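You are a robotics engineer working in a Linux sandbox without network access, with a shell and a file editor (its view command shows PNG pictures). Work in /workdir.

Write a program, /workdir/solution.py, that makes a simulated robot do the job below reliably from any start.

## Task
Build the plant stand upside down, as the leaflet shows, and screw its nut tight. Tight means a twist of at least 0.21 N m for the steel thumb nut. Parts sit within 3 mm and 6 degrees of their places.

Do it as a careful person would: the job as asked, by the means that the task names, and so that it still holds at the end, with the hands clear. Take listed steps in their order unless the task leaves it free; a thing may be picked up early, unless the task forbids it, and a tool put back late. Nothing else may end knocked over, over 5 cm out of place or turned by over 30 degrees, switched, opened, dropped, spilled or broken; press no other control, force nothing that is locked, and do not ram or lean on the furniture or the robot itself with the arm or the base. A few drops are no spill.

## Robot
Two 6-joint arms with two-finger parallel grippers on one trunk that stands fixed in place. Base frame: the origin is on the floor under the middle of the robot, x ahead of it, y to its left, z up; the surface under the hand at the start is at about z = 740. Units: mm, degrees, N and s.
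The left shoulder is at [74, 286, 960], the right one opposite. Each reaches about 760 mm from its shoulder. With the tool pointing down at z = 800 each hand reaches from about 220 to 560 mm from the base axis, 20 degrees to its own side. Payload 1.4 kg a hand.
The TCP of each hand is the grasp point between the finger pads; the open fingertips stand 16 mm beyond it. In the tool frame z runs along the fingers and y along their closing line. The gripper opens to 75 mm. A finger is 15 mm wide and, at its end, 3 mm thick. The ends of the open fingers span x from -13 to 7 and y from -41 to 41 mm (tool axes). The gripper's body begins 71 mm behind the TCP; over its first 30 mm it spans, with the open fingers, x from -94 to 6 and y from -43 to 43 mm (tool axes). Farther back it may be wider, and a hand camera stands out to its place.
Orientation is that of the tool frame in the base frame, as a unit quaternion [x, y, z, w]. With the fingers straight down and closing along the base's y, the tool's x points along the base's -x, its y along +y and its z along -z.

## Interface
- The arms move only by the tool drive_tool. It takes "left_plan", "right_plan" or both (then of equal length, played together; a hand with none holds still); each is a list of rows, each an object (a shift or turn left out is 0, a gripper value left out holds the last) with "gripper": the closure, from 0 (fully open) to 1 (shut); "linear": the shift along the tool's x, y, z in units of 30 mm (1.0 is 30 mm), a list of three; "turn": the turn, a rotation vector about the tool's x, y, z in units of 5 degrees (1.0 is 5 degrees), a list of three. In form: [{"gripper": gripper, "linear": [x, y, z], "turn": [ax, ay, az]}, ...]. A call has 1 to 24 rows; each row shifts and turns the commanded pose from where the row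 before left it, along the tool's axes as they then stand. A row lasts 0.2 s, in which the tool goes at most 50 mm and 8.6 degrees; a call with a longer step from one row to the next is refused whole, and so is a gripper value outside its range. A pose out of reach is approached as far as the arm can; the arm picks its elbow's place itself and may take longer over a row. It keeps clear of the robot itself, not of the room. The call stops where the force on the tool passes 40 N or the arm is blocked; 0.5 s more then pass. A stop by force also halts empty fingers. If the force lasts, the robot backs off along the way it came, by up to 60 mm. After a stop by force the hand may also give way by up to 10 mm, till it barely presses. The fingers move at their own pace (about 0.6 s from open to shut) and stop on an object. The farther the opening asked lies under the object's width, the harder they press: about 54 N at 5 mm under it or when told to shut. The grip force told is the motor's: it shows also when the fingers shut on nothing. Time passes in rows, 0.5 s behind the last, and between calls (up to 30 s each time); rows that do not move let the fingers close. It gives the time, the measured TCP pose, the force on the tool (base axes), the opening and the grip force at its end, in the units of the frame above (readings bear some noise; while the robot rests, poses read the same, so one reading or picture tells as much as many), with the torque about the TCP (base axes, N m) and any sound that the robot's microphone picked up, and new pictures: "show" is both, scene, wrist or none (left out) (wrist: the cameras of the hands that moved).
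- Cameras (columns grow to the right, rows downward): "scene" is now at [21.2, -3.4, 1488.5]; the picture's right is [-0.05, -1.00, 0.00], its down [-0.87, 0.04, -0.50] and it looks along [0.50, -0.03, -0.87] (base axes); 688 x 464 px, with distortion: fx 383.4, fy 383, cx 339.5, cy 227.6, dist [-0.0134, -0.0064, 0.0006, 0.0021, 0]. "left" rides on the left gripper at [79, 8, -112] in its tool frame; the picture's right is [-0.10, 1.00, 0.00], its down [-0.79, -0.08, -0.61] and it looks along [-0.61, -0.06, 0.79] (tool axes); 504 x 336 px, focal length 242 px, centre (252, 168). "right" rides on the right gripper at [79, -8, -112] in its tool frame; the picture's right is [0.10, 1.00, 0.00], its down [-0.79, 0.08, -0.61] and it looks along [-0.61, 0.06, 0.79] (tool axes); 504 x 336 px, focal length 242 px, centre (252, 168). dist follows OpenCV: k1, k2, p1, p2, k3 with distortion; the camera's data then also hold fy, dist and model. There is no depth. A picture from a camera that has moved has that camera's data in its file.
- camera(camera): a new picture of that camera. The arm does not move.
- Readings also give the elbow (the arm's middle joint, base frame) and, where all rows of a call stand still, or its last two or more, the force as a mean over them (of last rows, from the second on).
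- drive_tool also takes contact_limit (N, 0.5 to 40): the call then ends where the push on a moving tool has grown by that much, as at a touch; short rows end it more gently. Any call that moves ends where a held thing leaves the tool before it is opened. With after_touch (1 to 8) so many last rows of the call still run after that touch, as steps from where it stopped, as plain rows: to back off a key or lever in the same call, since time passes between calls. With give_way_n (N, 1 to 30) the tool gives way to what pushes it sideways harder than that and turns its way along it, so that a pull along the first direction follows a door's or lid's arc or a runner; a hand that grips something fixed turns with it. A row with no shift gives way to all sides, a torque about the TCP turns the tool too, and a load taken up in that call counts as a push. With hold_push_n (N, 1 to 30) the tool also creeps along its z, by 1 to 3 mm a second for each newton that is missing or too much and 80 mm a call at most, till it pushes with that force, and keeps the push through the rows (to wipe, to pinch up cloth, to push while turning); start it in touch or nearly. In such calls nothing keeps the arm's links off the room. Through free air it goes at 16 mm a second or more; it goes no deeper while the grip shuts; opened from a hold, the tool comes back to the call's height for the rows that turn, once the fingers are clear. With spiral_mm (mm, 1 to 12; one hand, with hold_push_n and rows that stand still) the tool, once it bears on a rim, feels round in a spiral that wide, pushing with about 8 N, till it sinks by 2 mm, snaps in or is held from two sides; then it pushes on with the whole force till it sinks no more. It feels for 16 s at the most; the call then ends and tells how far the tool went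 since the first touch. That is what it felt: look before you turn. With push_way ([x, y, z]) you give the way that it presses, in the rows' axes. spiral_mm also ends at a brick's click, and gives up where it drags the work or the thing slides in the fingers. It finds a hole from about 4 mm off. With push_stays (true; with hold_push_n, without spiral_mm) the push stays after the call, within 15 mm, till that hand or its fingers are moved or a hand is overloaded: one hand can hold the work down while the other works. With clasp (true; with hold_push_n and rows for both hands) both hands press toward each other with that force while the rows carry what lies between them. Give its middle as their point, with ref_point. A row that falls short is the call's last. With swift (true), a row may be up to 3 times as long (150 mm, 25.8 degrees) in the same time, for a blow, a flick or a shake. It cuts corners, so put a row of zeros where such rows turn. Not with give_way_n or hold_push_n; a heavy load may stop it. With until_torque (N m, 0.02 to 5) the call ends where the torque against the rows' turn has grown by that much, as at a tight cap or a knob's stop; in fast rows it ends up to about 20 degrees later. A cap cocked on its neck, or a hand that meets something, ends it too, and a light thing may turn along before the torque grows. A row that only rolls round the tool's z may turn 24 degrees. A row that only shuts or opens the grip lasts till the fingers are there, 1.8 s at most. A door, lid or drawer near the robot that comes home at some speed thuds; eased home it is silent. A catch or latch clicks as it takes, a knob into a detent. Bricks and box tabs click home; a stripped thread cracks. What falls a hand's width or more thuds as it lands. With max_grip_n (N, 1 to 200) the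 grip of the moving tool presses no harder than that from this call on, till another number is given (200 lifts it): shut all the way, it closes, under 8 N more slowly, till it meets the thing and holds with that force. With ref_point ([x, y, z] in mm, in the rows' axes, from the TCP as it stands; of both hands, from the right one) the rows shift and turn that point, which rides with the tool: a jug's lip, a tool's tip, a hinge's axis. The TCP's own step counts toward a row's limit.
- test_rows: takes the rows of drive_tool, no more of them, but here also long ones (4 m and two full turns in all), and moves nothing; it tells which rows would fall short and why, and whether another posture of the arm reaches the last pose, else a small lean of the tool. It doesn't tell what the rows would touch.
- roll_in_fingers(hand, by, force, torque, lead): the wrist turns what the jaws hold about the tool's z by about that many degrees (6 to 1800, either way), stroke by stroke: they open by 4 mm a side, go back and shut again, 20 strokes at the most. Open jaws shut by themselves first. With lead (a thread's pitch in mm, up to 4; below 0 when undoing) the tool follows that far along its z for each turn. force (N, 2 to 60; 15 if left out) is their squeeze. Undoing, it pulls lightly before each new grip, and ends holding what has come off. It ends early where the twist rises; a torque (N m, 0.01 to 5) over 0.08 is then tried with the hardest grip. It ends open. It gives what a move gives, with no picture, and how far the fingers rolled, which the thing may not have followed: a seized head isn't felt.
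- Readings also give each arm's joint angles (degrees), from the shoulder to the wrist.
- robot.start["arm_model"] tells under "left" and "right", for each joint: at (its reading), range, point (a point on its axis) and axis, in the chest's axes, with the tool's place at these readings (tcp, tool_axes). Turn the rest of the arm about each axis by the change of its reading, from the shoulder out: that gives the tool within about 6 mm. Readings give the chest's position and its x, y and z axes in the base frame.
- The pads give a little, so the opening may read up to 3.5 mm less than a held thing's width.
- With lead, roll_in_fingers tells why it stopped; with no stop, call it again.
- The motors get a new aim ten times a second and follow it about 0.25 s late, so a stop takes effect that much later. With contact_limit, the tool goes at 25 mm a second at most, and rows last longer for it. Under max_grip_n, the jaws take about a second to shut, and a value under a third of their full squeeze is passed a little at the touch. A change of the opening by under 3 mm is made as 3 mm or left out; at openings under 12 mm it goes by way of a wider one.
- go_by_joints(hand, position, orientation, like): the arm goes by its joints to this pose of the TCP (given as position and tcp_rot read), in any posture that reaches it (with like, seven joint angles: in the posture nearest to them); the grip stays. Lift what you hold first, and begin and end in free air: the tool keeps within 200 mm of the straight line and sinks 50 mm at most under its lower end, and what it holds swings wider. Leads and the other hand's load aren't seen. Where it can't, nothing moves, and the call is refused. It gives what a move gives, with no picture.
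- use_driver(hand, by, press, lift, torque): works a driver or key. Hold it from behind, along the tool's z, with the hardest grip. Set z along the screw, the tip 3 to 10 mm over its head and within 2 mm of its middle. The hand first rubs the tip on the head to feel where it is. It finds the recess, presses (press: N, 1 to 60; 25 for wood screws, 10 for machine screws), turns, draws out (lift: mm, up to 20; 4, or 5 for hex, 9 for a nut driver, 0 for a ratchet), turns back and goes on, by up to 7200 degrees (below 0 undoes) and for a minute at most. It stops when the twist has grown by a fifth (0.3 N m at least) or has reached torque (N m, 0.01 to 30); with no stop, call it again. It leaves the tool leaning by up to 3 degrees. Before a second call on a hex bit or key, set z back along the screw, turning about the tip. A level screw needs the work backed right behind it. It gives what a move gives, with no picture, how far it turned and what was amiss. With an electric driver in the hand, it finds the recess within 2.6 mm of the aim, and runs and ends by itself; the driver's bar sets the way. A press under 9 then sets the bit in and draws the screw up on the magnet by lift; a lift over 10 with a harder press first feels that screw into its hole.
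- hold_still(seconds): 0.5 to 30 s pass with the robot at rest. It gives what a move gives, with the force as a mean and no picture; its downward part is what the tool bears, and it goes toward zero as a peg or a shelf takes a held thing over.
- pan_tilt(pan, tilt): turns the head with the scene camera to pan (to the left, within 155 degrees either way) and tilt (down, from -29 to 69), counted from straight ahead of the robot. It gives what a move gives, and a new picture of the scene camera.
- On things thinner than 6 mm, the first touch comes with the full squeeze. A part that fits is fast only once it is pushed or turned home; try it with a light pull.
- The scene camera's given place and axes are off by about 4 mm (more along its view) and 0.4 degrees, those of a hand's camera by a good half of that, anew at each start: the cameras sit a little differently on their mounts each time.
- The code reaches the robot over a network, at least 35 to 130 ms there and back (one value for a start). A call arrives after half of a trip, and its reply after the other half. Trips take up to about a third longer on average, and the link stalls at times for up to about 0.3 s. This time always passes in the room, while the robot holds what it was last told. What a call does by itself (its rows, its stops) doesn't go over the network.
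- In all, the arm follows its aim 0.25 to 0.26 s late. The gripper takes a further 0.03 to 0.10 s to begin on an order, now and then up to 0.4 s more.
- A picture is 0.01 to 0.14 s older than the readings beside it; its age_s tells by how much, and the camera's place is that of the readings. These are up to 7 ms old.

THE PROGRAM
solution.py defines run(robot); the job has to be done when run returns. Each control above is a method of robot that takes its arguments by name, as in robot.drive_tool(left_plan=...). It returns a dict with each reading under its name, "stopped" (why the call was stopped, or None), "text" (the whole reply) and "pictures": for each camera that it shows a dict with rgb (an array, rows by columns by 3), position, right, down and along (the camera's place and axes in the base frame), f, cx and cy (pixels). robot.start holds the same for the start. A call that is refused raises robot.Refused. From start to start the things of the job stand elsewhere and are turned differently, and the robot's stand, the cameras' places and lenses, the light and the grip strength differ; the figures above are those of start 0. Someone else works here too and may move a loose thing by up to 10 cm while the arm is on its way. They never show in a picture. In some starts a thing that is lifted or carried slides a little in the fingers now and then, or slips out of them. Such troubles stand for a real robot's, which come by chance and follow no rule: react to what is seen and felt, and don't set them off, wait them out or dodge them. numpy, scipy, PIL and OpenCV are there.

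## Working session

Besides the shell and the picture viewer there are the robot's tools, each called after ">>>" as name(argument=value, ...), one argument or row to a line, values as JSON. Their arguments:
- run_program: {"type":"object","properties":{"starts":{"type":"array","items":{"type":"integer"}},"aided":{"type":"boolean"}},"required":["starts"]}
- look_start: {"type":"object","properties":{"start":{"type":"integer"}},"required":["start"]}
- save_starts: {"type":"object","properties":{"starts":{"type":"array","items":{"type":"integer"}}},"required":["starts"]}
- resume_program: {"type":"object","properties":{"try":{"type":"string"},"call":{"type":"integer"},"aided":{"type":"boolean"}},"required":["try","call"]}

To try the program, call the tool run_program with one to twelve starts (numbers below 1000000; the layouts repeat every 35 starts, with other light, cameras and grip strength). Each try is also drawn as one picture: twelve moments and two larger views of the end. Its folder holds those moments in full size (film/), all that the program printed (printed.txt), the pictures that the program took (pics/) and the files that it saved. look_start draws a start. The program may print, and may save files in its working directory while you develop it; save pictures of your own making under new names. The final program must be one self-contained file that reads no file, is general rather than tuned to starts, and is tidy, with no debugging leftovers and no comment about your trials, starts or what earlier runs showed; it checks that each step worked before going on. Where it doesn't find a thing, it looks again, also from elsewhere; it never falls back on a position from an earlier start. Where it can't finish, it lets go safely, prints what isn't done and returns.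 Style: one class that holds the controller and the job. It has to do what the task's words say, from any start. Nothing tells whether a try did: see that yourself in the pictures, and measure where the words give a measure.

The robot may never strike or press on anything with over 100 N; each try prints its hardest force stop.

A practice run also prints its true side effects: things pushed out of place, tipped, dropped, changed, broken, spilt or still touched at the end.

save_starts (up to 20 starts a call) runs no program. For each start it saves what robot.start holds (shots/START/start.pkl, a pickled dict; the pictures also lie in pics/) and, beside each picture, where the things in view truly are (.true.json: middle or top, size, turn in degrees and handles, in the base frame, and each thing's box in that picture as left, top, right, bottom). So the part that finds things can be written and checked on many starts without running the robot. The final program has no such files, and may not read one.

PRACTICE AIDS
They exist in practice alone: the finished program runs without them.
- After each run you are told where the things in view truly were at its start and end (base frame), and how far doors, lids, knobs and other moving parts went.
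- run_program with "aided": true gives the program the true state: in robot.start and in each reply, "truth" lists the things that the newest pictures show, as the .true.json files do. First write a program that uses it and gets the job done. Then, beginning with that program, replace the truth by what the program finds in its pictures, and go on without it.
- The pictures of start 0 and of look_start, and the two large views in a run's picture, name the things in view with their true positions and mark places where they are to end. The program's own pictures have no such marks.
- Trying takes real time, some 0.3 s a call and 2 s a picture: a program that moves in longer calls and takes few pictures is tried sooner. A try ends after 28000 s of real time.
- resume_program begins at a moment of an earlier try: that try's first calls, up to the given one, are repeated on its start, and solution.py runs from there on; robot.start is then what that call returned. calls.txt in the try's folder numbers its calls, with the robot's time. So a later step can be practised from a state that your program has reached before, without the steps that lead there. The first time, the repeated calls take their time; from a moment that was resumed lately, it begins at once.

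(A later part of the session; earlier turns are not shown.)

```bash
cd /workdir; cat p/40_state.py p/50_seeing.py
```

```text
# ---------------------------------------------------------------- the robot at work

# What the readings may be off by: joint offsets, sag, play and wander in degrees; bases and mounts as twists.
ARM_ERRORS = {
    'offset': np.diag(np.square([1, 1.5, 1.5, 3, 3, 3])),
    'sag': np.diag(np.square([0, 1, 1, 1, 0, 0])),
    'play': np.diag(np.square([0.03, 0, 0, 0, 0.05, 0.05])),
    'wander': np.diag(np.square([0.07, 0.05, 0.07, 0.12, 0.12, 0.12])),
    'base': spread(8, 0.8),
    'mount': spread((1.5, 1.5, 3), 0.25),
}
BOARD_HEIGHT = 752.0


class StandBuilder:
    """Knows where the hands and the parts are, moves the arms, and builds the stand."""

    def __init__(self, robot):
        self.robot = robot
        self.reply = robot.start
        self.rng = np.random.default_rng(0)
        priors = {(hand, error): prior for hand in SIDE for error, prior in ARM_ERRORS.items()}
        priors['scene', 'mount'] = spread((3, 3, 6), 0.4)
        priors.update({name: np.zeros((6, 6)) for name in ['board', *HOLDERS, *PARTS]})
        self.slot = {key: slice(6 * i, 6 * i + 6) for i, key in enumerate(priors)}
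        self.errors = np.zeros(6 * len(priors))
        self.covariance = np.zeros((len(self.errors), len(self.errors)))
        for key, prior in priors.items():
            self.covariance[self.slot[key], self.slot[key]] = prior
        self.parent, self.local = {}, {}
        self.seen, self.missed = set(), set()
        self.board_colour = {}
        self.head = camera_reading(robot.start['pictures']['scene'])
        self.aim = {hand: tool_reading(self.reply, hand) for hand in SIDE}
        self.joints = {hand: joints_for(hand, self.aim[hand]) for hand in SIDE}
        self.wanted = dict(self.joints)
        self.slack = {hand: np.zeros(6) for hand in SIDE}
        self.way = {hand: np.zeros(6) for hand in SIDE}
        self.trim = {hand: np.zeros(6) for hand in SIDE}
        self.closure = {hand: 0.0 for hand in SIDE}
        self.width = {hand: 0.0 for hand in SIDE}
        self.finger_looks = {hand: 0 for hand in SIDE}
        self.fitted = []

    # ------------------------------------------------------------ where things are

    def error(self, owner, what):
        return self.errors[self.slot[owner, what]]

    def base(self, hand):
        """Carries the arm's frames from where its joints put them to where they truly are."""
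        return shoulder(hand) @ motion(self.error(hand, 'base')) @ inv(shoulder(hand))

    def joint_error(self, hand, q):
        return self.error(hand, 'offset') + self.error(hand, 'wander') + self.error(hand, 'sag') * levers(hand, q)

    def true_joints(self, hand):
        q = self.joints[hand]
        return q + self.joint_error(hand, q) - (JOINT_PLAY + self.error(hand, 'play')) * self.slack[hand]

    def joints_to(self, hand, T):
        """The joint readings at which the tool truly stands at T."""
        q = joints_for(hand, inv(self.base(hand)) @ T)
        return q - self.joint_error(hand, q - self.joint_error(hand, q))

    def pose(self, name):
        """The true pose of a hand's tool or of a thing."""
        if name in SIDE:
            return self.base(name) @ links(name, self.true_joints(name))[6]
        return np.eye(4) if name is None else self.pose(self.parent[name]) @ self.local[name]

    def eye(self, camera):
        """The true pose of a camera."""
        read = self.pose(camera) @ MOUNT[camera] if camera in SIDE else self.head
        return read @ motion(self.error(camera, 'mount'))

    def slopes(self, name):
        """How the filter's unknowns move a hand or a thing, as a twist in base axes."""
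        result = np.zeros((6, len(self.errors)))
        if name in SIDE:
            joint = adjoint(self.base(name)) @ screws(name, self.true_joints(name))
            for what, part in (('offset', joint), ('wander', joint), ('play', -joint * self.slack[name]),
                               ('sag', joint * levers(name, self.joints[name])), ('base', adjoint(shoulder(name)))):
                result[:, self.slot[name, what]] = part
        elif name is not None:
            result = self.slopes(self.parent[name])
            result[:, self.slot[name]] += adjoint(self.pose(name))
        return result

    def eye_slopes(self, camera):
        result = self.slopes(camera if camera in SIDE else None)
        result[:, self.slot[camera, 'mount']] += adjoint(self.eye(camera))
        return result

    def relative_slopes(self, name, other_slopes):
        return adjoint(inv(self.pose(name))) @ (self.slopes(name) - other_slopes)

    def fuse(self, slopes, information, vector):
        """Takes in a measurement of the twist slopes @ unknowns."""
        shared = self.covariance @ slopes.T
        gain = shared @ inv(np.eye(6) + information @ slopes @ shared)
        step = gain @ vector
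        self.covariance -= gain @ information @ shared.T
        self.covariance = (self.covariance + self.covariance.T) / 2
        for name in self.local:
            self.local[name] = self.local[name] @ motion(step[self.slot[name]])
            step[self.slot[name]] = 0
        self.errors += step

    def put(self, name, parent, local, covariance):
        """Starts anew with a thing at a pose on its parent. The covariance is along the parent's axes."""
        self.parent[name], self.local[name] = parent, local
        at = self.slot[name]
        self.covariance[at, :] = self.covariance[:, at] = 0
        self.covariance[at, at] = turned(local, covariance)
        self.missed.discard(name)

    def attach(self, name, parent):
        """Lets a thing ride with another parent from where it is now."""
        change = np.eye(len(self.errors))
        change[self.slot[name]] = self.relative_slopes(name, self.slopes(parent))
        self.covariance = change @ self.covariance @ change.T
        self.local[name] = inv(self.pose(parent)) @ self.pose(name)
        self.parent[name] = parent

    def leeway(self, name, mm, degrees, about=None):
        """The covariance of a thing moving by this much, along and about the axes of a pose (upright at itself)."""
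        T = self.pose(name)
        carry = adjoint(inv(T) @ (shift(*T[:3, 3]) if about is None else about))
        return carry @ spread(mm, degrees) @ carry.T

    def loosen(self, name, mm, degrees, about=None):
        self.covariance[self.slot[name], self.slot[name]] += self.leeway(name, mm, degrees, about)

    def constrain(self, name, other, wanted, mm, degrees):
        """Takes in that a thing or a tool stands at a pose on another, within a spread along its own axes."""
        information = inv(spread(mm, degrees))
        miss = twist(inv(self.pose(name)) @ self.pose(other) @ wanted)
        self.fuse(self.relative_slopes(name, self.slopes(other)), information, information @ miss)

    def riders(self, carrier):
        """A hand or a thing, followed by all that rides on it."""
        return [carrier] + [rider for name in self.parent if self.parent[name] == carrier for rider in self.riders(name)]

    def held(self, hand):
        return next((name for name in self.parent if self.parent[name] == hand), None)

    def opening(self, hand):
        return self.reply[hand + '_finger_gap']

    def solids(self, names):
        return [solid for name in names for solid in moved_solids(self.pose(name), SOLIDS[kind_of(name)])]

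    def arm_solids(self, hand, q=None):
        """An arm with its hand, without the fingers: as it stands, or at other joint readings."""
        true = self.true_joints(hand) if q is None else q + self.joint_error(hand, q)
        frames = self.base(hand) @ np.array(links(hand, true))
        solids = [moved_solids(frames[i], [solid])[0] for i, solid in enumerate(ARM_SOLIDS)]
        return solids + moved_solids(frames[6], [PALM, MOTOR, STALK, lens_solid(hand)])

    def load(self, hand):
        """The weight of what a hand carries, and where its middle is in the tool's axes."""
        names = self.riders(hand)[1:]
        if not names:
            return 0.0, np.zeros(3)
        weights = [WEIGHT[kind_of(name)] for name in names]
        middles = [apply(inv(self.pose(hand)) @ self.pose(name), MIDDLE[kind_of(name)]) for name in names]
        return sum(weights), np.average(middles, 0, weights)

    # ------------------------------------------------------------ seeing

    def snap(self, camera):
        return self.note(camera, self.robot.camera(camera=camera)['pictures'][camera])

    def note(self, camera, picture):
        """Takes over the readings that come with a picture."""
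        if camera in SIDE:
            self.joints[camera] = joints_for(camera, camera_reading(picture) @ inv(MOUNT[camera]))
        else:
            self.head = camera_reading(picture)
        return {**picture, 'camera': camera}

    def robot_faces(self, camera):
        """The triangles of the robot that can stand in a camera's way."""
        faces = [] if camera in SIDE else [faces_of(TRUNK[:1])]
        for hand in SIDE:
            faces.append(apply(self.pose(hand), fingers_mesh(self.opening(hand), FINGER_BULK)['faces']))
            faces.append(faces_of(moved_solids(self.pose(hand), [PALM]) if hand == camera else self.arm_solids(hand)))
        return np.concatenate(faces)

    def screen(self, picture, leave_out):
        """The triangles of everything but some things, in a camera's axes."""
        if 'robot' not in picture:
            picture['robot'] = apply(inv(self.eye(picture['camera'])), self.robot_faces(picture['camera']))
        view = inv(self.eye(picture['camera']))
        faces = np.concatenate([picture['robot']] + [apply(view @ self.pose(other), MESH[kind_of(other)]['faces'])
                                                     for other in self.local if other not in [*leave_out, 'board']])
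        return faces[faces[..., 2].min(1) > 5]

    def fit(self, picture, name, leeway=0):
        """Fits a thing's outline near where it is expected."""
        slopes = self.relative_slopes(name, self.eye_slopes(picture['camera']))
        return fit_outline(picture, MESH[kind_of(name)], inv(self.eye(picture['camera'])) @ self.pose(name),
                           slopes @ self.covariance @ slopes.T + leeway, self.screen(picture, [name]), self.rng,
                           6 if name == 'board' else 2.5)

    def mishap(self, name):
        """How far a part may have slid or been pushed without notice."""
        parent = self.parent[name]
        if parent in SIDE:
            return self.leeway(name, (4, 0.3, 4), (1, 8, 1), self.pose(parent))
        if parent == 'board':
            return self.leeway(name, (5, 5, 0.2), (0.3, 0.3, 5))
        return self.leeway(name, (1.5, 1.5, 4), (1.5, 1.5, 2))

    def measure(self, picture, name):
        """Takes in what a picture shows of a thing, or notes that it is not where it should show."""
        fit = self.fit(picture, name)
        if fit is None or fit['length'] < 12:
            return
        if name in PARTS and fit['length'] > 40 and (fit['support'] < 0.55 or fit['surprise'] > 25):
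            wider = self.fit(picture, name, self.mishap(name))
            if wider and wider['support'] > max(0.52, fit['support'] + (0.1 if fit['surprise'] < 25 else -0.02)):
                self.covariance[self.slot[name], self.slot[name]] += self.mishap(name)
                fit = wider
        if fit['support'] > 0.42 and fit['surprise'] < 40:
            self.fuse(self.relative_slopes(name, self.eye_slopes(picture['camera'])), fit['information'], fit['vector'])
            self.seen.add(name)
            self.missed.discard(name)
        elif fit['length'] > 30:
            self.missed.add(name)

    def measure_fingers(self, picture):
        """The open fingers show how the hand's camera sits on its mount."""
        hand = picture['camera']
        mount = MOUNT[hand] @ motion(self.error(hand, 'mount'))
        slopes = np.zeros((6, len(self.errors)))
        slopes[:, self.slot[hand, 'mount']] = -adjoint(mount)
        fit = fit_outline(picture, fingers_mesh(self.opening(hand), FINGER), inv(mount),
                          slopes @ self.covariance @ slopes.T, apply(inv(mount), faces_of([PALM])), self.rng)
        if fit and fit['support'] > 0.55:
            self.fuse(slopes, fit['information'] / 6, fit['vector'] / 6)
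            self.finger_looks[hand] += 1

    def orient(self, picture):
        """Finds roughly where a hand's camera points while that is too unsure to fit things one by one."""
        camera = picture['camera']
        slopes = self.relative_slopes('board', self.eye_slopes(camera))
        covariance = slopes @ self.covariance @ slopes.T
        if np.degrees(np.sqrt(np.trace(covariance[3:, 3:]))) < 1.0:
            return True
        things = self.riders('board')
        scene = join(*[placed(inv(self.pose('board')) @ self.pose(name), MESH[kind_of(name)]) for name in things])
        view = inv(self.eye(camera))
        robot = apply(view, self.robot_faces(camera))
        fit = fit_outline(halved(picture), scene, view @ self.pose('board'), covariance,
                          robot[robot[..., 2].min(1) > 5], self.rng, 3)
        if fit is None or fit['length'] < 80 or fit['support'] < 0.45:
            return False
        self.fuse(slopes, fit['information'] / 40, fit['vector'] / 40)
        return True

    def take_in(self, picture, leave_out=()):
        """Measures everything that a picture shows: first what is fixed, then the rest by size."""
        camera = picture['camera']
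        self.seen = set()
        if camera in SIDE:
            if self.finger_looks[camera] < 3 and self.opening(camera) > 70 and not self.held(camera):
                self.measure_fingers(picture)
            if not self.orient(picture):
                return picture
        for name in ['board', *HOLDERS, *PARTS]:
            if name in self.local and name not in leave_out:
                self.measure(picture, name)
        return picture

    def look(self, camera, leave_out=()):
        return self.take_in(self.snap(camera), leave_out)

    def find_board(self, picture):
        """Finds the green board in a picture of the scene camera, by sliding its shape over a top view."""
        cell = 8
        x, y = np.meshgrid(np.arange(-500, 1100, cell), np.arange(-1100, 1100, cell), indexing='ij')
        points = apply(inv(self.eye('scene')), np.stack([x, y, np.full(x.shape, BOARD_HEIGHT)], -1))
        pixels = project(picture, points)
        shown = in_picture(picture, pixels) & (points[..., 2] > 100)
        red = sample(colour_features(picture['rgb'])[..., 0], pixels * shown[..., None])
        green = np.float32(ramp(red - np.median(red[shown]), -0.05, -0.15) - 0.3) * shown
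        u, v = np.meshgrid(*[np.arange(-60, 61) * cell] * 2, indexing='ij')
        best = (0, None)
        for yaw in np.arange(-90, 90, 1.5):
            beyond = (np.abs(apply(rz(-yaw), np.stack([u, v, 0 * u], -1))[..., :2]) - [160, 400]).max(-1)
            score = cv2.matchTemplate(green, np.float32((beyond < 0) * 2.0 - (beyond < 35)), cv2.TM_CCORR)
            i, j = np.unravel_index(score.argmax(), score.shape)
            if score[i, j] > best[0]:
                best = (score[i, j], shift(x[i + 60, j + 60], y[i + 60, j + 60], BOARD_HEIGHT) @ rz(yaw))
        if best[0] < 500:
            return False
        self.put('board', None, best[1], spread((8, 12, 1.5), (0.1, 0.1, 1.2)))
        self.seen = set()
        self.measure(picture, 'board')
        for name, local in HOLDERS.items():
            self.put(name, 'board', local, spread((2, 2, 0.2), (0.1, 0.1, 0.4)))
        for leg in LEGS:
            self.put(leg, 'rack', IN_RACK[leg], spread((0.8, 0.4, 0.5), (0.4, 0.8, 0.5)))
        return 'board' in self.seen

    def balance(self, picture):
        """The board's colour in a picture, against which the other colours are judged."""
        x, y = grid(np.arange(-150, 151, 12), np.arange(-390, 391, 12))
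        points = apply(inv(self.eye(picture['camera'])) @ self.pose('board'), np.c_[x, y, 0 * x])
        points = points[(points[:, 2] > 20) & in_picture(picture, project(picture, points))]
        points = points[~hidden(points, self.screen(picture, []))]
        if len(points) > 40 or picture['camera'] not in self.board_colour:
            colours = sample(colour_features(picture['rgb']), project(picture, points))
            greenest = colours[np.argsort(colours[:, 0])[:len(colours) * 2 // 3]]
            self.board_colour[picture['camera']] = np.median(greenest, 0) if len(greenest) else np.zeros(3)
        return self.board_colour[picture['camera']]

    def candidates(self, picture, name):
        """Resting poses on the board's plane whose silhouettes cover patches of a part's colour, the best first."""
        kind, camera = kind_of(name), picture['camera']
        eye = inv(self.pose('board')) @ self.eye(camera)
        others = [other for other in self.local if other not in [*self.riders(name), 'board', *self.missed]]
        solids = self.solids(others) + [solid for hand in SIDE if hand != camera for solid in self.arm_solids(hand)]
        for hand in SIDE:
            solids += moved_solids(self.pose(hand), [PALM, *finger_solids(self.opening(hand))])
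        free = 1 - cv2.dilate(cover(picture, moved_solids(inv(self.eye(camera)), solids)), np.ones((3, 3)))
        scale = picture['f'] / (1.15 * eye[2, 3])
        tint = np.float32(tint_map(kind, picture, self.balance(picture), scale) * free)
        size = scale * {'top': 170, 'cleat': 50, 'pillar': 45, 'leg': 30, 'plate': 55, 'nut': 26}[kind]
        patches = cv2.GaussianBlur(tint, (0, 0), size / 4)
        rows, columns = np.nonzero((patches == cv2.dilate(patches, np.ones((int(size), int(size))))) & (patches > 0.25))

        def ground(pixel, height):
            direction = eye[:3, :3] @ ray(picture, pixel)
            return eye[:3, 3] + direction * (height - eye[2, 3]) / min(direction[2], -0.01)

        spots = [np.array([u, v], float) for _, u, v in sorted(zip(-patches[rows, columns], columns, rows))]
        spots = [spot for spot in spots if -300 < ground(spot, MIDDLE[kind][2])[0] < 205
                 and abs(ground(spot, 0)[1]) < 680][:12 if kind == 'nut' else 5]
        found = []
        for spot in spots:
            for rest, period in RESTS[kind]:
                middle = apply(rest, MIDDLE[kind])
                tries = []
                for yaw in np.arange(0, max(period, 1), 12):
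                    local = shift(*ground(spot, middle[2])[:2]) @ rz(yaw) @ shift(*-middle[:2]) @ rest
                    mask = cover(picture, moved_solids(inv(eye) @ local, SOLIDS[kind]))
                    score, offset = overlap(mask, tint, free, int(size * 0.7) + 2)
                    tries.append((score, shift(*(ground(spot + offset, middle[2]) - ground(spot, middle[2]))) @ local))
                found += sorted(tries, key=lambda item: -item[0])[:2]
        found = [item for item in found if item[0] > 0.2 and apply(item[1], SKIN[kind])[:, 0].max() < 215]
        return sorted(found, key=lambda item: -item[0])[:6]

    def spun(self, picture, mesh, spins, local, screen):
        """A part with a round silhouette, turned about its own axis so that its pins or slots lie on edges."""
        view = inv(self.eye(picture['camera'])) @ self.pose('board')

        def score(spin):
            line = outline(picture, mesh, view @ local @ rz(spin), screen)
            if not len(line['weight']):
                return 0
            offsets, strengths, _ = edges_near(picture, line, 2, 2)
            return line['weight'] @ ((sharpness(strengths) * np.exp(-offsets ** 2 / 2)).max(1) - 0.35)

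        return local @ rz(max(spins, key=score))

    def find(self, picture, name):
        """Searches a whole picture for a loose part. If it shows, the part's place starts anew from there."""
        kind = kind_of(name)
        view = inv(self.eye(picture['camera'])) @ self.pose('board')
        riders = self.riders(name)
        screen = self.screen(picture, [*riders, *self.missed])
        mesh = join(MESH[kind], *[placed(inv(self.pose(name)) @ self.pose(other), MESH[kind_of(other)])
                                  for other in riders[1:]])
        period = 360 if set(riders[1:]) & set(LEGS) else SPIN.get(kind, 0)
        best = (0, None, None)
        candidates = self.candidates(picture, name)
        for region, flat in candidates:
            if region < candidates[0][0] - 0.25:
                break
            for local, height, lean in supported(kind, flat, inv(view)[:3, 3]):
                covariance = spread((4, 4, height), (lean, lean, 7))
                fit = fit_outline(picture, mesh, view @ local, turned(local, covariance), screen, self.rng)
                if fit and period:
                    local = self.spun(picture, mesh, np.arange(0, period, 4), inv(view) @ fit['pose'], screen)
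                    covariance += turned(inv(local), spread(0, (0, 0, 4)))
                    fit = fit_outline(picture, mesh, view @ local, turned(local, covariance), screen, self.rng)
                if fit and fit['length'] > 12 and fit['support'] > 0.42:
                    score = region + 1.5 * fit['support'] - 0.2 * (tilt(flat) > 20 and kind in ('cleat', 'plate', 'nut'))
                    best = max(best, (score, inv(view) @ fit['pose'], covariance), key=lambda item: item[0])
        if best[0] < 1.15:
            return False
        self.put(name, 'board', *best[1:])
        for other in riders:
            self.measure(picture, other)
        return name in self.seen
```

```bash
cd /workdir; cat p/60_moving.py p/70_planning.py
```

```text
    # ------------------------------------------------------------ moving

    def drive(self, hand, path, free=True, push=0.0, twisting=0.0, **limits):
        """Leads an arm through joint readings, a row each. False if it was stopped.

        The aims lead by what the joints' friction and the load need, and by what it takes to push a held
        part down (N) and to twist it (N m). In free air, what the arm falls short by is added to later aims.
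        """
        weight, middle = self.load(hand)
        point = self.local[self.held(hand)][:3, 3] if self.held(hand) else np.zeros(3)
        steps = list(zip(path, np.broadcast_to(push, len(path)), np.broadcast_to(twisting, len(path))))
        for first in range(0, len(steps), 24):
            rows, travel = [], np.zeros(6)
            for q, force, torque in steps[first:first + 24]:
                travel += np.abs(q - self.wanted[hand])
                self.way[hand] = np.clip(self.way[hand] + (q - self.wanted[hand]) / 0.15, -1, 1)
                lead = self.trim[hand] + self.way[hand] * (JOINT_DRAG + JOINT_PLAY)
                lead += bend(hand, q, middle, weight * UP) + bend(hand, q, point, -force * UP, torque * UP)
                for part in between(self.aim[hand], links(hand, q + lead)[6], 48, 8.4):
                    step = twist(inv(self.aim[hand]) @ part)
                    rows.append({'linear': list(step[:3] / 30), 'turn': list(np.degrees(step[3:]) / 5),
                                 'gripper': self.closure[hand]})
                    self.aim[hand] = part
                self.wanted[hand] = q
            if not self.send(hand, rows, travel, **limits):
                return False
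        if free:
            short = self.wanted[hand] + self.way[hand] * JOINT_PLAY - self.joints[hand]
            self.trim[hand] = np.clip(self.trim[hand] + 0.35 * short, -1.5, 1.5)
        return True

    def send(self, hand, rows, travel, **limits):
        """Runs rows and takes over the readings. False if the arm was stopped or fell short."""
        for first in range(0, len(rows), 24):
            self.reply = self.robot.drive_tool(**{hand + '_plan': rows[first:first + 24]}, **limits)
            halted = bool(self.reply['stopped']) or 'out of reach' in self.reply['text']
            if halted:
                break
        self.read(hand, travel)
        if halted:
            self.aim[hand], self.wanted[hand] = tool_reading(self.reply, hand), self.joints[hand]
        return not halted

    def read(self, hand, travel):
        """Follows the play in an arm's joints, and lets its unexplained errors wander, as it has moved."""
        q = joints_for(hand, tool_reading(self.reply, hand))
        moved = q - self.joints[hand]
        self.slack[hand] = np.where(travel > 1.5, self.way[hand], np.clip(self.slack[hand] + moved / 0.13, -1, 1))
        self.joints[hand] = q
        keep, at = np.exp(-0.04 - np.linalg.norm(travel) / 40), self.slot[hand, 'wander']
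        self.errors[at] *= keep
        self.covariance[at, :] *= keep
        self.covariance[:, at] *= keep
        self.covariance[at, at] += (1 - keep ** 2) * ARM_ERRORS['wander']

    def goal(self, hand):
        """Where the tool was last meant to be."""
        q = self.wanted[hand]
        return self.base(hand) @ links(hand, q + self.joint_error(hand, q))[6]

    def follow(self, hand, poses, **limits):
        return self.drive(hand, self.joints_to(hand, np.asarray(poses)), **limits)

    def line(self, hand, T, mm=12, degrees=4, **limits):
        """Moves the tool straight to a pose, by at most so much a row."""
        return self.follow(hand, between(self.goal(hand), T, mm, degrees), **limits)

    def settle(self, hand, T, tolerance, point=(0, 0, 0), tries=4):
        """Nudges the tool till a point that rides with it is within a tolerance of where it is at T."""
        for _ in range(tries):
            miss = apply(T, point) - apply(self.pose(hand), point)
            if np.linalg.norm(miss * [1, 1, 0.6]) < tolerance and angle_of(inv(T) @ self.pose(hand)) < 0.8:
                return True
            if not self.line(hand, T):
                break
        return False

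    def grip(self, hand, opening, **limits):
        """Opens or shuts the fingers where the hand is. Gives the opening that they reach."""
        self.closure[hand] = float(np.clip(1 - opening / FULL_OPENING, 0, 1))
        self.send(hand, [{'gripper': self.closure[hand]}] * 3, np.zeros(6), **limits)
        return self.opening(hand)

    # ------------------------------------------------------------ keeping clear

    def obstacles(self, hand, leave_out=(), other_arm=True):
        things = [name for name in self.local if name not in [*leave_out, *self.riders(hand)]]
        solids = self.solids(things) + moved_solids(self.pose('board'), [TABLE, LEAFLET]) + TRUNK
        other = OTHER[hand]
        if other_arm:
            solids += self.arm_room(other)
        return solids

    def arm_room(self, hand, tools=()):
        """The room that an arm takes up where it stands, and at tool poses that it is going to."""
        solids = self.arm_solids(hand) + moved_solids(self.pose(hand), finger_solids(self.opening(hand)))
        for T in tools:
            solids += self.arm_solids(hand, self.joints_to(hand, T)) + moved_solids(T, finger_solids(self.opening(hand)))
        return [(pose, half + 10, rounding + 10) for pose, half, rounding in solids]

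    def make_room(self, hand, tools):
        """Parks the other hand if it is near tool poses that this one is going to."""
        points = np.r_[hand_skin(hand, FULL_OPENING), self.carried(hand)]
        if self.clearance(hand, self.joints_to(hand, np.array(tools)), points, self.arm_room(OTHER[hand])).min() < 14:
            self.park(OTHER[hand])

    def carried(self, carrier):
        """Points all over a thing, or over what a hand holds, and over all that rides on it, in its axes."""
        points = [apply(inv(self.pose(carrier)) @ self.pose(name), SKIN[kind_of(name)])
                  for name in self.riders(carrier) if name not in SIDE]
        return np.concatenate(points + [np.zeros((0, 3))])

    def clearance(self, hand, q, points, solids):
        """For each row of joint readings: how far the arm, and points that ride with its tool, are from solids."""
        frames = self.base(hand) @ np.array(links(hand, q + self.joint_error(hand, q)))
        result = distance(apply(frames[6], points).reshape(-1, 3), solids, 40).reshape(len(q), -1).min(1)
        balls = np.concatenate([apply(frames[link], centres) for link, _, centres in ARM_BALLS], 1)
        radii = np.concatenate([[radius] * len(centres) for _, radius, centres in ARM_BALLS])
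        return np.minimum(result, (distance(balls.reshape(-1, 3), solids, 90).reshape(len(q), -1) - radii).min(1))

    def doubt(self, hand):
        """How unsure the tool's place over the board is, in mm."""
        slopes = self.relative_slopes(hand, self.slopes('board'))[:3]
        return np.sqrt(np.trace(slopes @ self.covariance @ slopes.T))

    def route(self, hand, goal):
        """Joint readings from here to a goal, between which the arm and its load keep clear. None if none."""
        start, solids = self.wanted[hand], self.obstacles(hand)
        points = np.r_[hand_skin(hand, self.opening(hand)), self.carried(hand)]
        ends = np.array([start, goal])
        tools = self.base(hand) @ links(hand, ends + self.joint_error(hand, ends))[6]
        margin, at_ends = min(12 + 1.5 * self.doubt(hand), 38), self.clearance(hand, ends, points, solids)
        lifted = np.array([shift(z=up) @ T @ shift(z=-back) for T in tools
                           for up, back in ((50, 0), (110, 0), (190, 0), (30, 50), (90, 70), (170, 90))])
        share = self.rng.uniform(size=(50, 1))
        scattered = start + (goal - start) * share + self.rng.normal([0, -18, 5, 0, 0, 0], [14, 14, 20, 22, 14, 14], (50, 6))
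        stops = np.r_[self.joints_to(hand, lifted), scattered]
        stops = stops[joint_room(stops) > 3]
        nodes = np.r_[ends, stops[self.clearance(hand, stops, points, solids) > margin]]
        length = np.linalg.norm((nodes[:, None] - nodes) * [8, 8, 6, 4, 3, 2], axis=2)

        def open_between(a, b):
            q = np.linspace(nodes[a], nodes[b], int(length[a, b] / 14) + 3)
            marks = apply(links(hand, q)[6], [(0, 0, 0), (80, 0, -110)])[:, None]
            away = np.linalg.norm(marks - apply(links(hand, ends)[6], [(0, 0, 0), (80, 0, -110)]), axis=3).max(2)
            needed = np.minimum(margin, (at_ends - 1.5 + 0.12 * away).min(1))
            return all((self.clearance(hand, q[part], points, solids) > needed[part]).all()
                       for part in (slice(2, None, 4), slice(None)))

        queue, before = [(0, 0, 0, 0)], {}
        for _ in range(400):
            if not queue or 1 in before:
                break
            _, cost, node, origin = heapq.heappop(queue)
            if node not in before and (node == 0 or open_between(origin, node)):
                before[node] = origin
                for other in set(range(len(nodes))) - set(before):
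                    so_far = cost + length[node, other] + 40
                    heapq.heappush(queue, (so_far + 1.5 * length[other, 1], so_far, other, node))
        if 1 not in before:
            return None
        chain = [1]
        while chain[-1]:
            chain.append(before[chain[-1]])
        return nodes[chain[::-1]]

    def travel(self, hand, T):
        """Takes the tool to a pose through free air. False if there is no way or the arm was stopped."""
        route = self.route(hand, self.joints_to(hand, T))
        if route is None:
            return False
        path = []
        for a, b in zip(route, route[1:]):
            tools = links(hand, np.linspace(a, b, 21))[6]
            steps = inv(tools[:-1]) @ tools[1:]
            rows = 20 * max(np.linalg.norm(steps[:, :3, 3], axis=1).max() / (34 if self.held(hand) else 44),
                            angle_of(steps).max() / 7.8)
            speed = np.r_[0.4, np.ones(max(int(np.ceil(rows - 0.95)), 0)), 0.4, 0.15]
            path += list(a + (b - a) * (np.cumsum(speed) / speed.sum())[:, None])
        return self.drive(hand, path)

    def reach(self, hand, T):
        """Travels to a pose, if need be after parking the other hand."""
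        return self.travel(hand, T) or (self.holding(hand) is not False and self.park(OTHER[hand]) and self.travel(hand, T))

    def park(self, hand):
        """Takes a hand up and aside, out of the scene camera's view of the board."""
        middle = self.pose('board')[:3, 3]
        bearing = np.clip(np.degrees(np.arctan2(middle[1], middle[0])), -50, 50) / 2 + 47 * SIDE[hand]
        T = shoulder(hand) @ rz(bearing) @ shift(270, 0, 50) @ DOWN
        return np.linalg.norm((self.pose(hand) - T)[:3, 3]) < 40 or self.travel(hand, T)

    def go_and_see(self, hand, targets, ranges, heights, cost, keep_off=()):
        """Takes a hand's camera to where it has a free view of points. False if it finds no such place."""
        return any(self.travel(hand, T) for T in self.viewpoints(hand, targets, ranges, heights, cost, keep_off)[:3])

    def viewpoints(self, hand, targets, ranges, heights, cost, keep_off):
        """Tool poses for a view of points, at given ranges and heights in degrees: the cheapest first."""
        middle = targets.mean(0)
        bearing, height, reach, roll = grid(np.arange(0, 360, 15), heights, ranges, np.arange(-150, 151, 30))
        sights = shift(*middle) @ rz(bearing) @ ry(90 + height) @ shift(z=-reach)
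        tools = sights @ rz(90 + roll) @ rx(-19) @ inv(MOUNT[hand])
        q = self.joints_to(hand, tools)
        costs = np.abs(q - self.wanted[hand]) @ [1, 1, 0.7, 0.5, 0.5, 0.4] / 100 + (reach - min(ranges)) / 60
        costs += ramp(joint_room(q), 18, 5) + cost(sights[:, :3, 2]) + np.abs(roll) / 300
        order = np.argsort(costs)
        order = order[joint_room(q[order]) > 5][:900]
        solids, points = self.obstacles(hand) + list(keep_off), hand_skin(hand, self.opening(hand))
        screen = np.concatenate([apply(self.pose(name), MESH[kind_of(name)]['faces']) for name in self.local]
                                + [faces_of(TRUNK[:1] + self.arm_solids(OTHER[hand])),
                                   apply(self.pose(OTHER[hand]),
                                         fingers_mesh(self.opening(OTHER[hand]), FINGER_BULK)['faces'])])
        found = []
        for first in range(0, len(order), 30):
            some = order[first:first + 30]
            if len(found) > 2 and costs[some[0]] > found[2][0]:
                break
            for i in some[self.clearance(hand, q[some], points, solids) > min(18 + 1.5 * self.doubt(hand), 39)]:
                view = inv(tools[i] @ MOUNT[hand])
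                faces = apply(view, screen)
                covered = hidden(apply(view, targets), faces[faces[..., 2].min(1) > 5], 30).mean()
                found = sorted(found + [(costs[i] + 4 * covered, i)])
        return [tools[i] for _, i in found]

    # ------------------------------------------------------------ choosing grasps and places

    def strain(self, hand, tools):
        """What it costs to pass through the tool poses along the last axis but two: more near the joints' ends."""
        q = self.joints_to(hand, tools)
        room, elbow = joint_room(q).min(-1), q[..., 2].min(-1)
        return np.where(room > 3, 2.5 * ramp(room, 16, 3) ** 2 + 2 * ramp(elbow, 75, 30) ** 2, np.inf)

    def cramp(self, hand, tools, opening, solids):
        """What it costs to have the hand at these poses: more near solids."""
        q = self.joints_to(hand, tools)
        points = hand_skin(hand, opening)
        if distance(apply(tools, points[points[:, 2] > -5]).reshape(-1, 3), solids, 5).min() < 0.3:
            return np.inf
        room = self.clearance(hand, q, points[points[:, 2] <= -5], solids).min()
        return 2 * ramp(room, 12, 3) ** 2 if room > 3 else np.inf

    def free_seats(self, name):
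        """The poses on its parent that a part may still take."""
        _, seats, _ = SEATS[kind_of(name)]
        taken = [self.local[leg][:3, 3] for leg in LEGS if leg in self.fitted and name in LEGS]
        return np.array([seat for seat in seats if all(np.linalg.norm(seat[:3, 3] - at) > 15 for at in taken)])

    def ways_in(self, name):
        """For each free seat: poses of a part from above the stand down to that seat."""
        parent, _, depth = SEATS[kind_of(name)]
        lifts = shift(z=np.linspace(depth + 15, 0, 4))
        return self.pose(parent) @ lifts @ self.free_seats(name)[:, None]

    def choose(self, name, ways, hands=tuple(SIDE), limit=np.inf):
        """The best way to take a part and lead it along one of several ways, each a row of its poses.

        Gives the cost, hand, grasp, width and number of the way, or None if nothing is cheaper than the limit.
        """
        kind = kind_of(name)
        riders = self.riders(name)
        best = None
        for hand in hands:
            holding = self.held(hand) == name
            grasps, widths, costs = GRASPS[kind]
            if holding:
                grasps, widths, costs = inv(self.local[name])[None], [self.opening(hand)], np.zeros(1)
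            at = self.pose(name) @ grasps
            picks = np.stack([backed_off(at, 45), backed_off(at, 20), at, shift(z=50 * (kind != 'top')) @ at], 1)
            costs = costs + (0 if holding else self.strain(hand, picks))
            usable = np.flatnonzero(costs < limit)
            tools = ways[None] @ grasps[usable, None, None]
            totals = costs[usable, None] + self.strain(hand, tools)
            if kind == 'nut' and len(usable):
                totals += self.strain(hand, (ways[:, :1] @ rz(np.array([-40, 40])))[None] @ grasps[usable, None, None]) / 2
            static = self.obstacles(hand, riders, False)
            cramps = {}
            for flat in np.argsort(totals, None)[:250]:
                i, way = np.unravel_index(flat, totals.shape)
                cost, grasp, opening = totals[i, way], usable[i], opening_for(kind, widths[usable[i]])
                if cost >= limit:
                    break
                if grasp not in cramps:
                    cramps[grasp] = 0 if holding else self.cramp(hand, picks[grasp, :3], opening,
                                                                 static + self.solids(riders))
                cost += cramps[grasp]
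                if cost < limit:
                    leaving = backed_off(tools[i, way, -1:], 30)
                    cost += self.cramp(hand, np.r_[tools[i, way], leaving], widths[grasp] + 12, static)
                if cost < limit:
                    limit, best = cost, (cost, hand, grasps[grasp], widths[grasp], way)
        return best

    def spots(self, name, cost):
        """Free places on the board for a part, each with what it costs: the cheapest first, well apart."""
        x, y = grid(np.arange(-130, 131, 10.0), np.arange(-370, 371, 10.0))
        board = self.pose('board')
        places = apply(board, np.c_[x, y, 0 * x])
        radius = np.linalg.norm((self.carried(name) - MIDDLE[kind_of(name)] * [1, 1, 0])[:, :2], axis=1).max()
        solids = self.solids(set(self.local) - {'board', *self.riders(name), *self.riders('left'), *self.riders('right')})
        room = np.min([distance(places + z * UP, solids + TRUNK, 250) for z in (3, 100, 150)], 0) - radius
        inside = np.minimum(160 - np.abs(x), 400 - np.abs(y))
        costs = cost(places) + 1.5 * ramp(room, 60, 10) ** 2 + ramp(inside, 90, 50) ** 2
        chosen = []
        for i in np.argsort(costs):
            if room[i] > 10 and inside[i] >= 55 and all(np.linalg.norm(places[i] - place) > 45 for _, place in chosen):
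                chosen.append((costs[i], places[i]))
        return chosen

    def choose_stand_move(self, name, limit):
        """Where to carry the stand so that a part can be fitted at a cost under a limit. None if nowhere."""
        local, now = self.local['top'], self.pose('top')

        def cost(places):
            reach = {hand: np.linalg.norm((places - shoulder(hand)[:3, 3])[:, :2], axis=1) for hand in SIDE}
            return (ramp(reach['right'], 400, 560) * 3) ** 2 / 2 + ramp(reach['left'], 430, 650) * 1.5 + (
                ramp(np.minimum(*reach.values()), 340, 240) * 2 + np.linalg.norm(places - now[:3, 3], axis=1) / 400)

        best = None
        stay = (cost(now[None, :3, 3])[0], now[:3, 3])
        for place_cost, place in [stay] + self.spots('top', cost)[:5]:
            for spin in sorted(np.arange(-165, 181, 15), key=abs):
                extra = 0.5 * place_cost + abs(spin) / 400
                if extra >= limit:
                    break
                target = shift(*(place - now[:3, 3])) @ now @ rz(spin)
                self.local['top'] = inv(self.pose('board')) @ target
                fitting = self.choose(name, self.ways_in(name), limit=limit - extra)
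                self.local['top'] = local
                way = self.stand_way(target) if fitting else None
                if way is not None:
                    carrying = self.choose('top', way[None, ::max(len(way) // 4, 1)], limit=3 * (limit - extra - fitting[0]))
                    if carrying:
                        limit, best = extra + fitting[0] + carrying[0] / 3, target
        return best

    def stand_way(self, target):
        """Poses of the stand on its way to a target, low over the board. None if something is in the way."""
        now = self.pose('top')
        solids = self.solids(set(self.local) - {'board', *self.riders('top'), *self.riders('left'), *self.riders('right')})
        for lift in (7, 30):
            way = shift(z=lift) @ np.r_[now[None], between(now, target, 20, 6)]
            room = distance(apply(way, self.carried('top')).reshape(-1, 3), solids + TRUNK, 10).reshape(len(way), -1).min(1)
            if room.min() > min(8, room[0] - 1):
                return way
        return None
```

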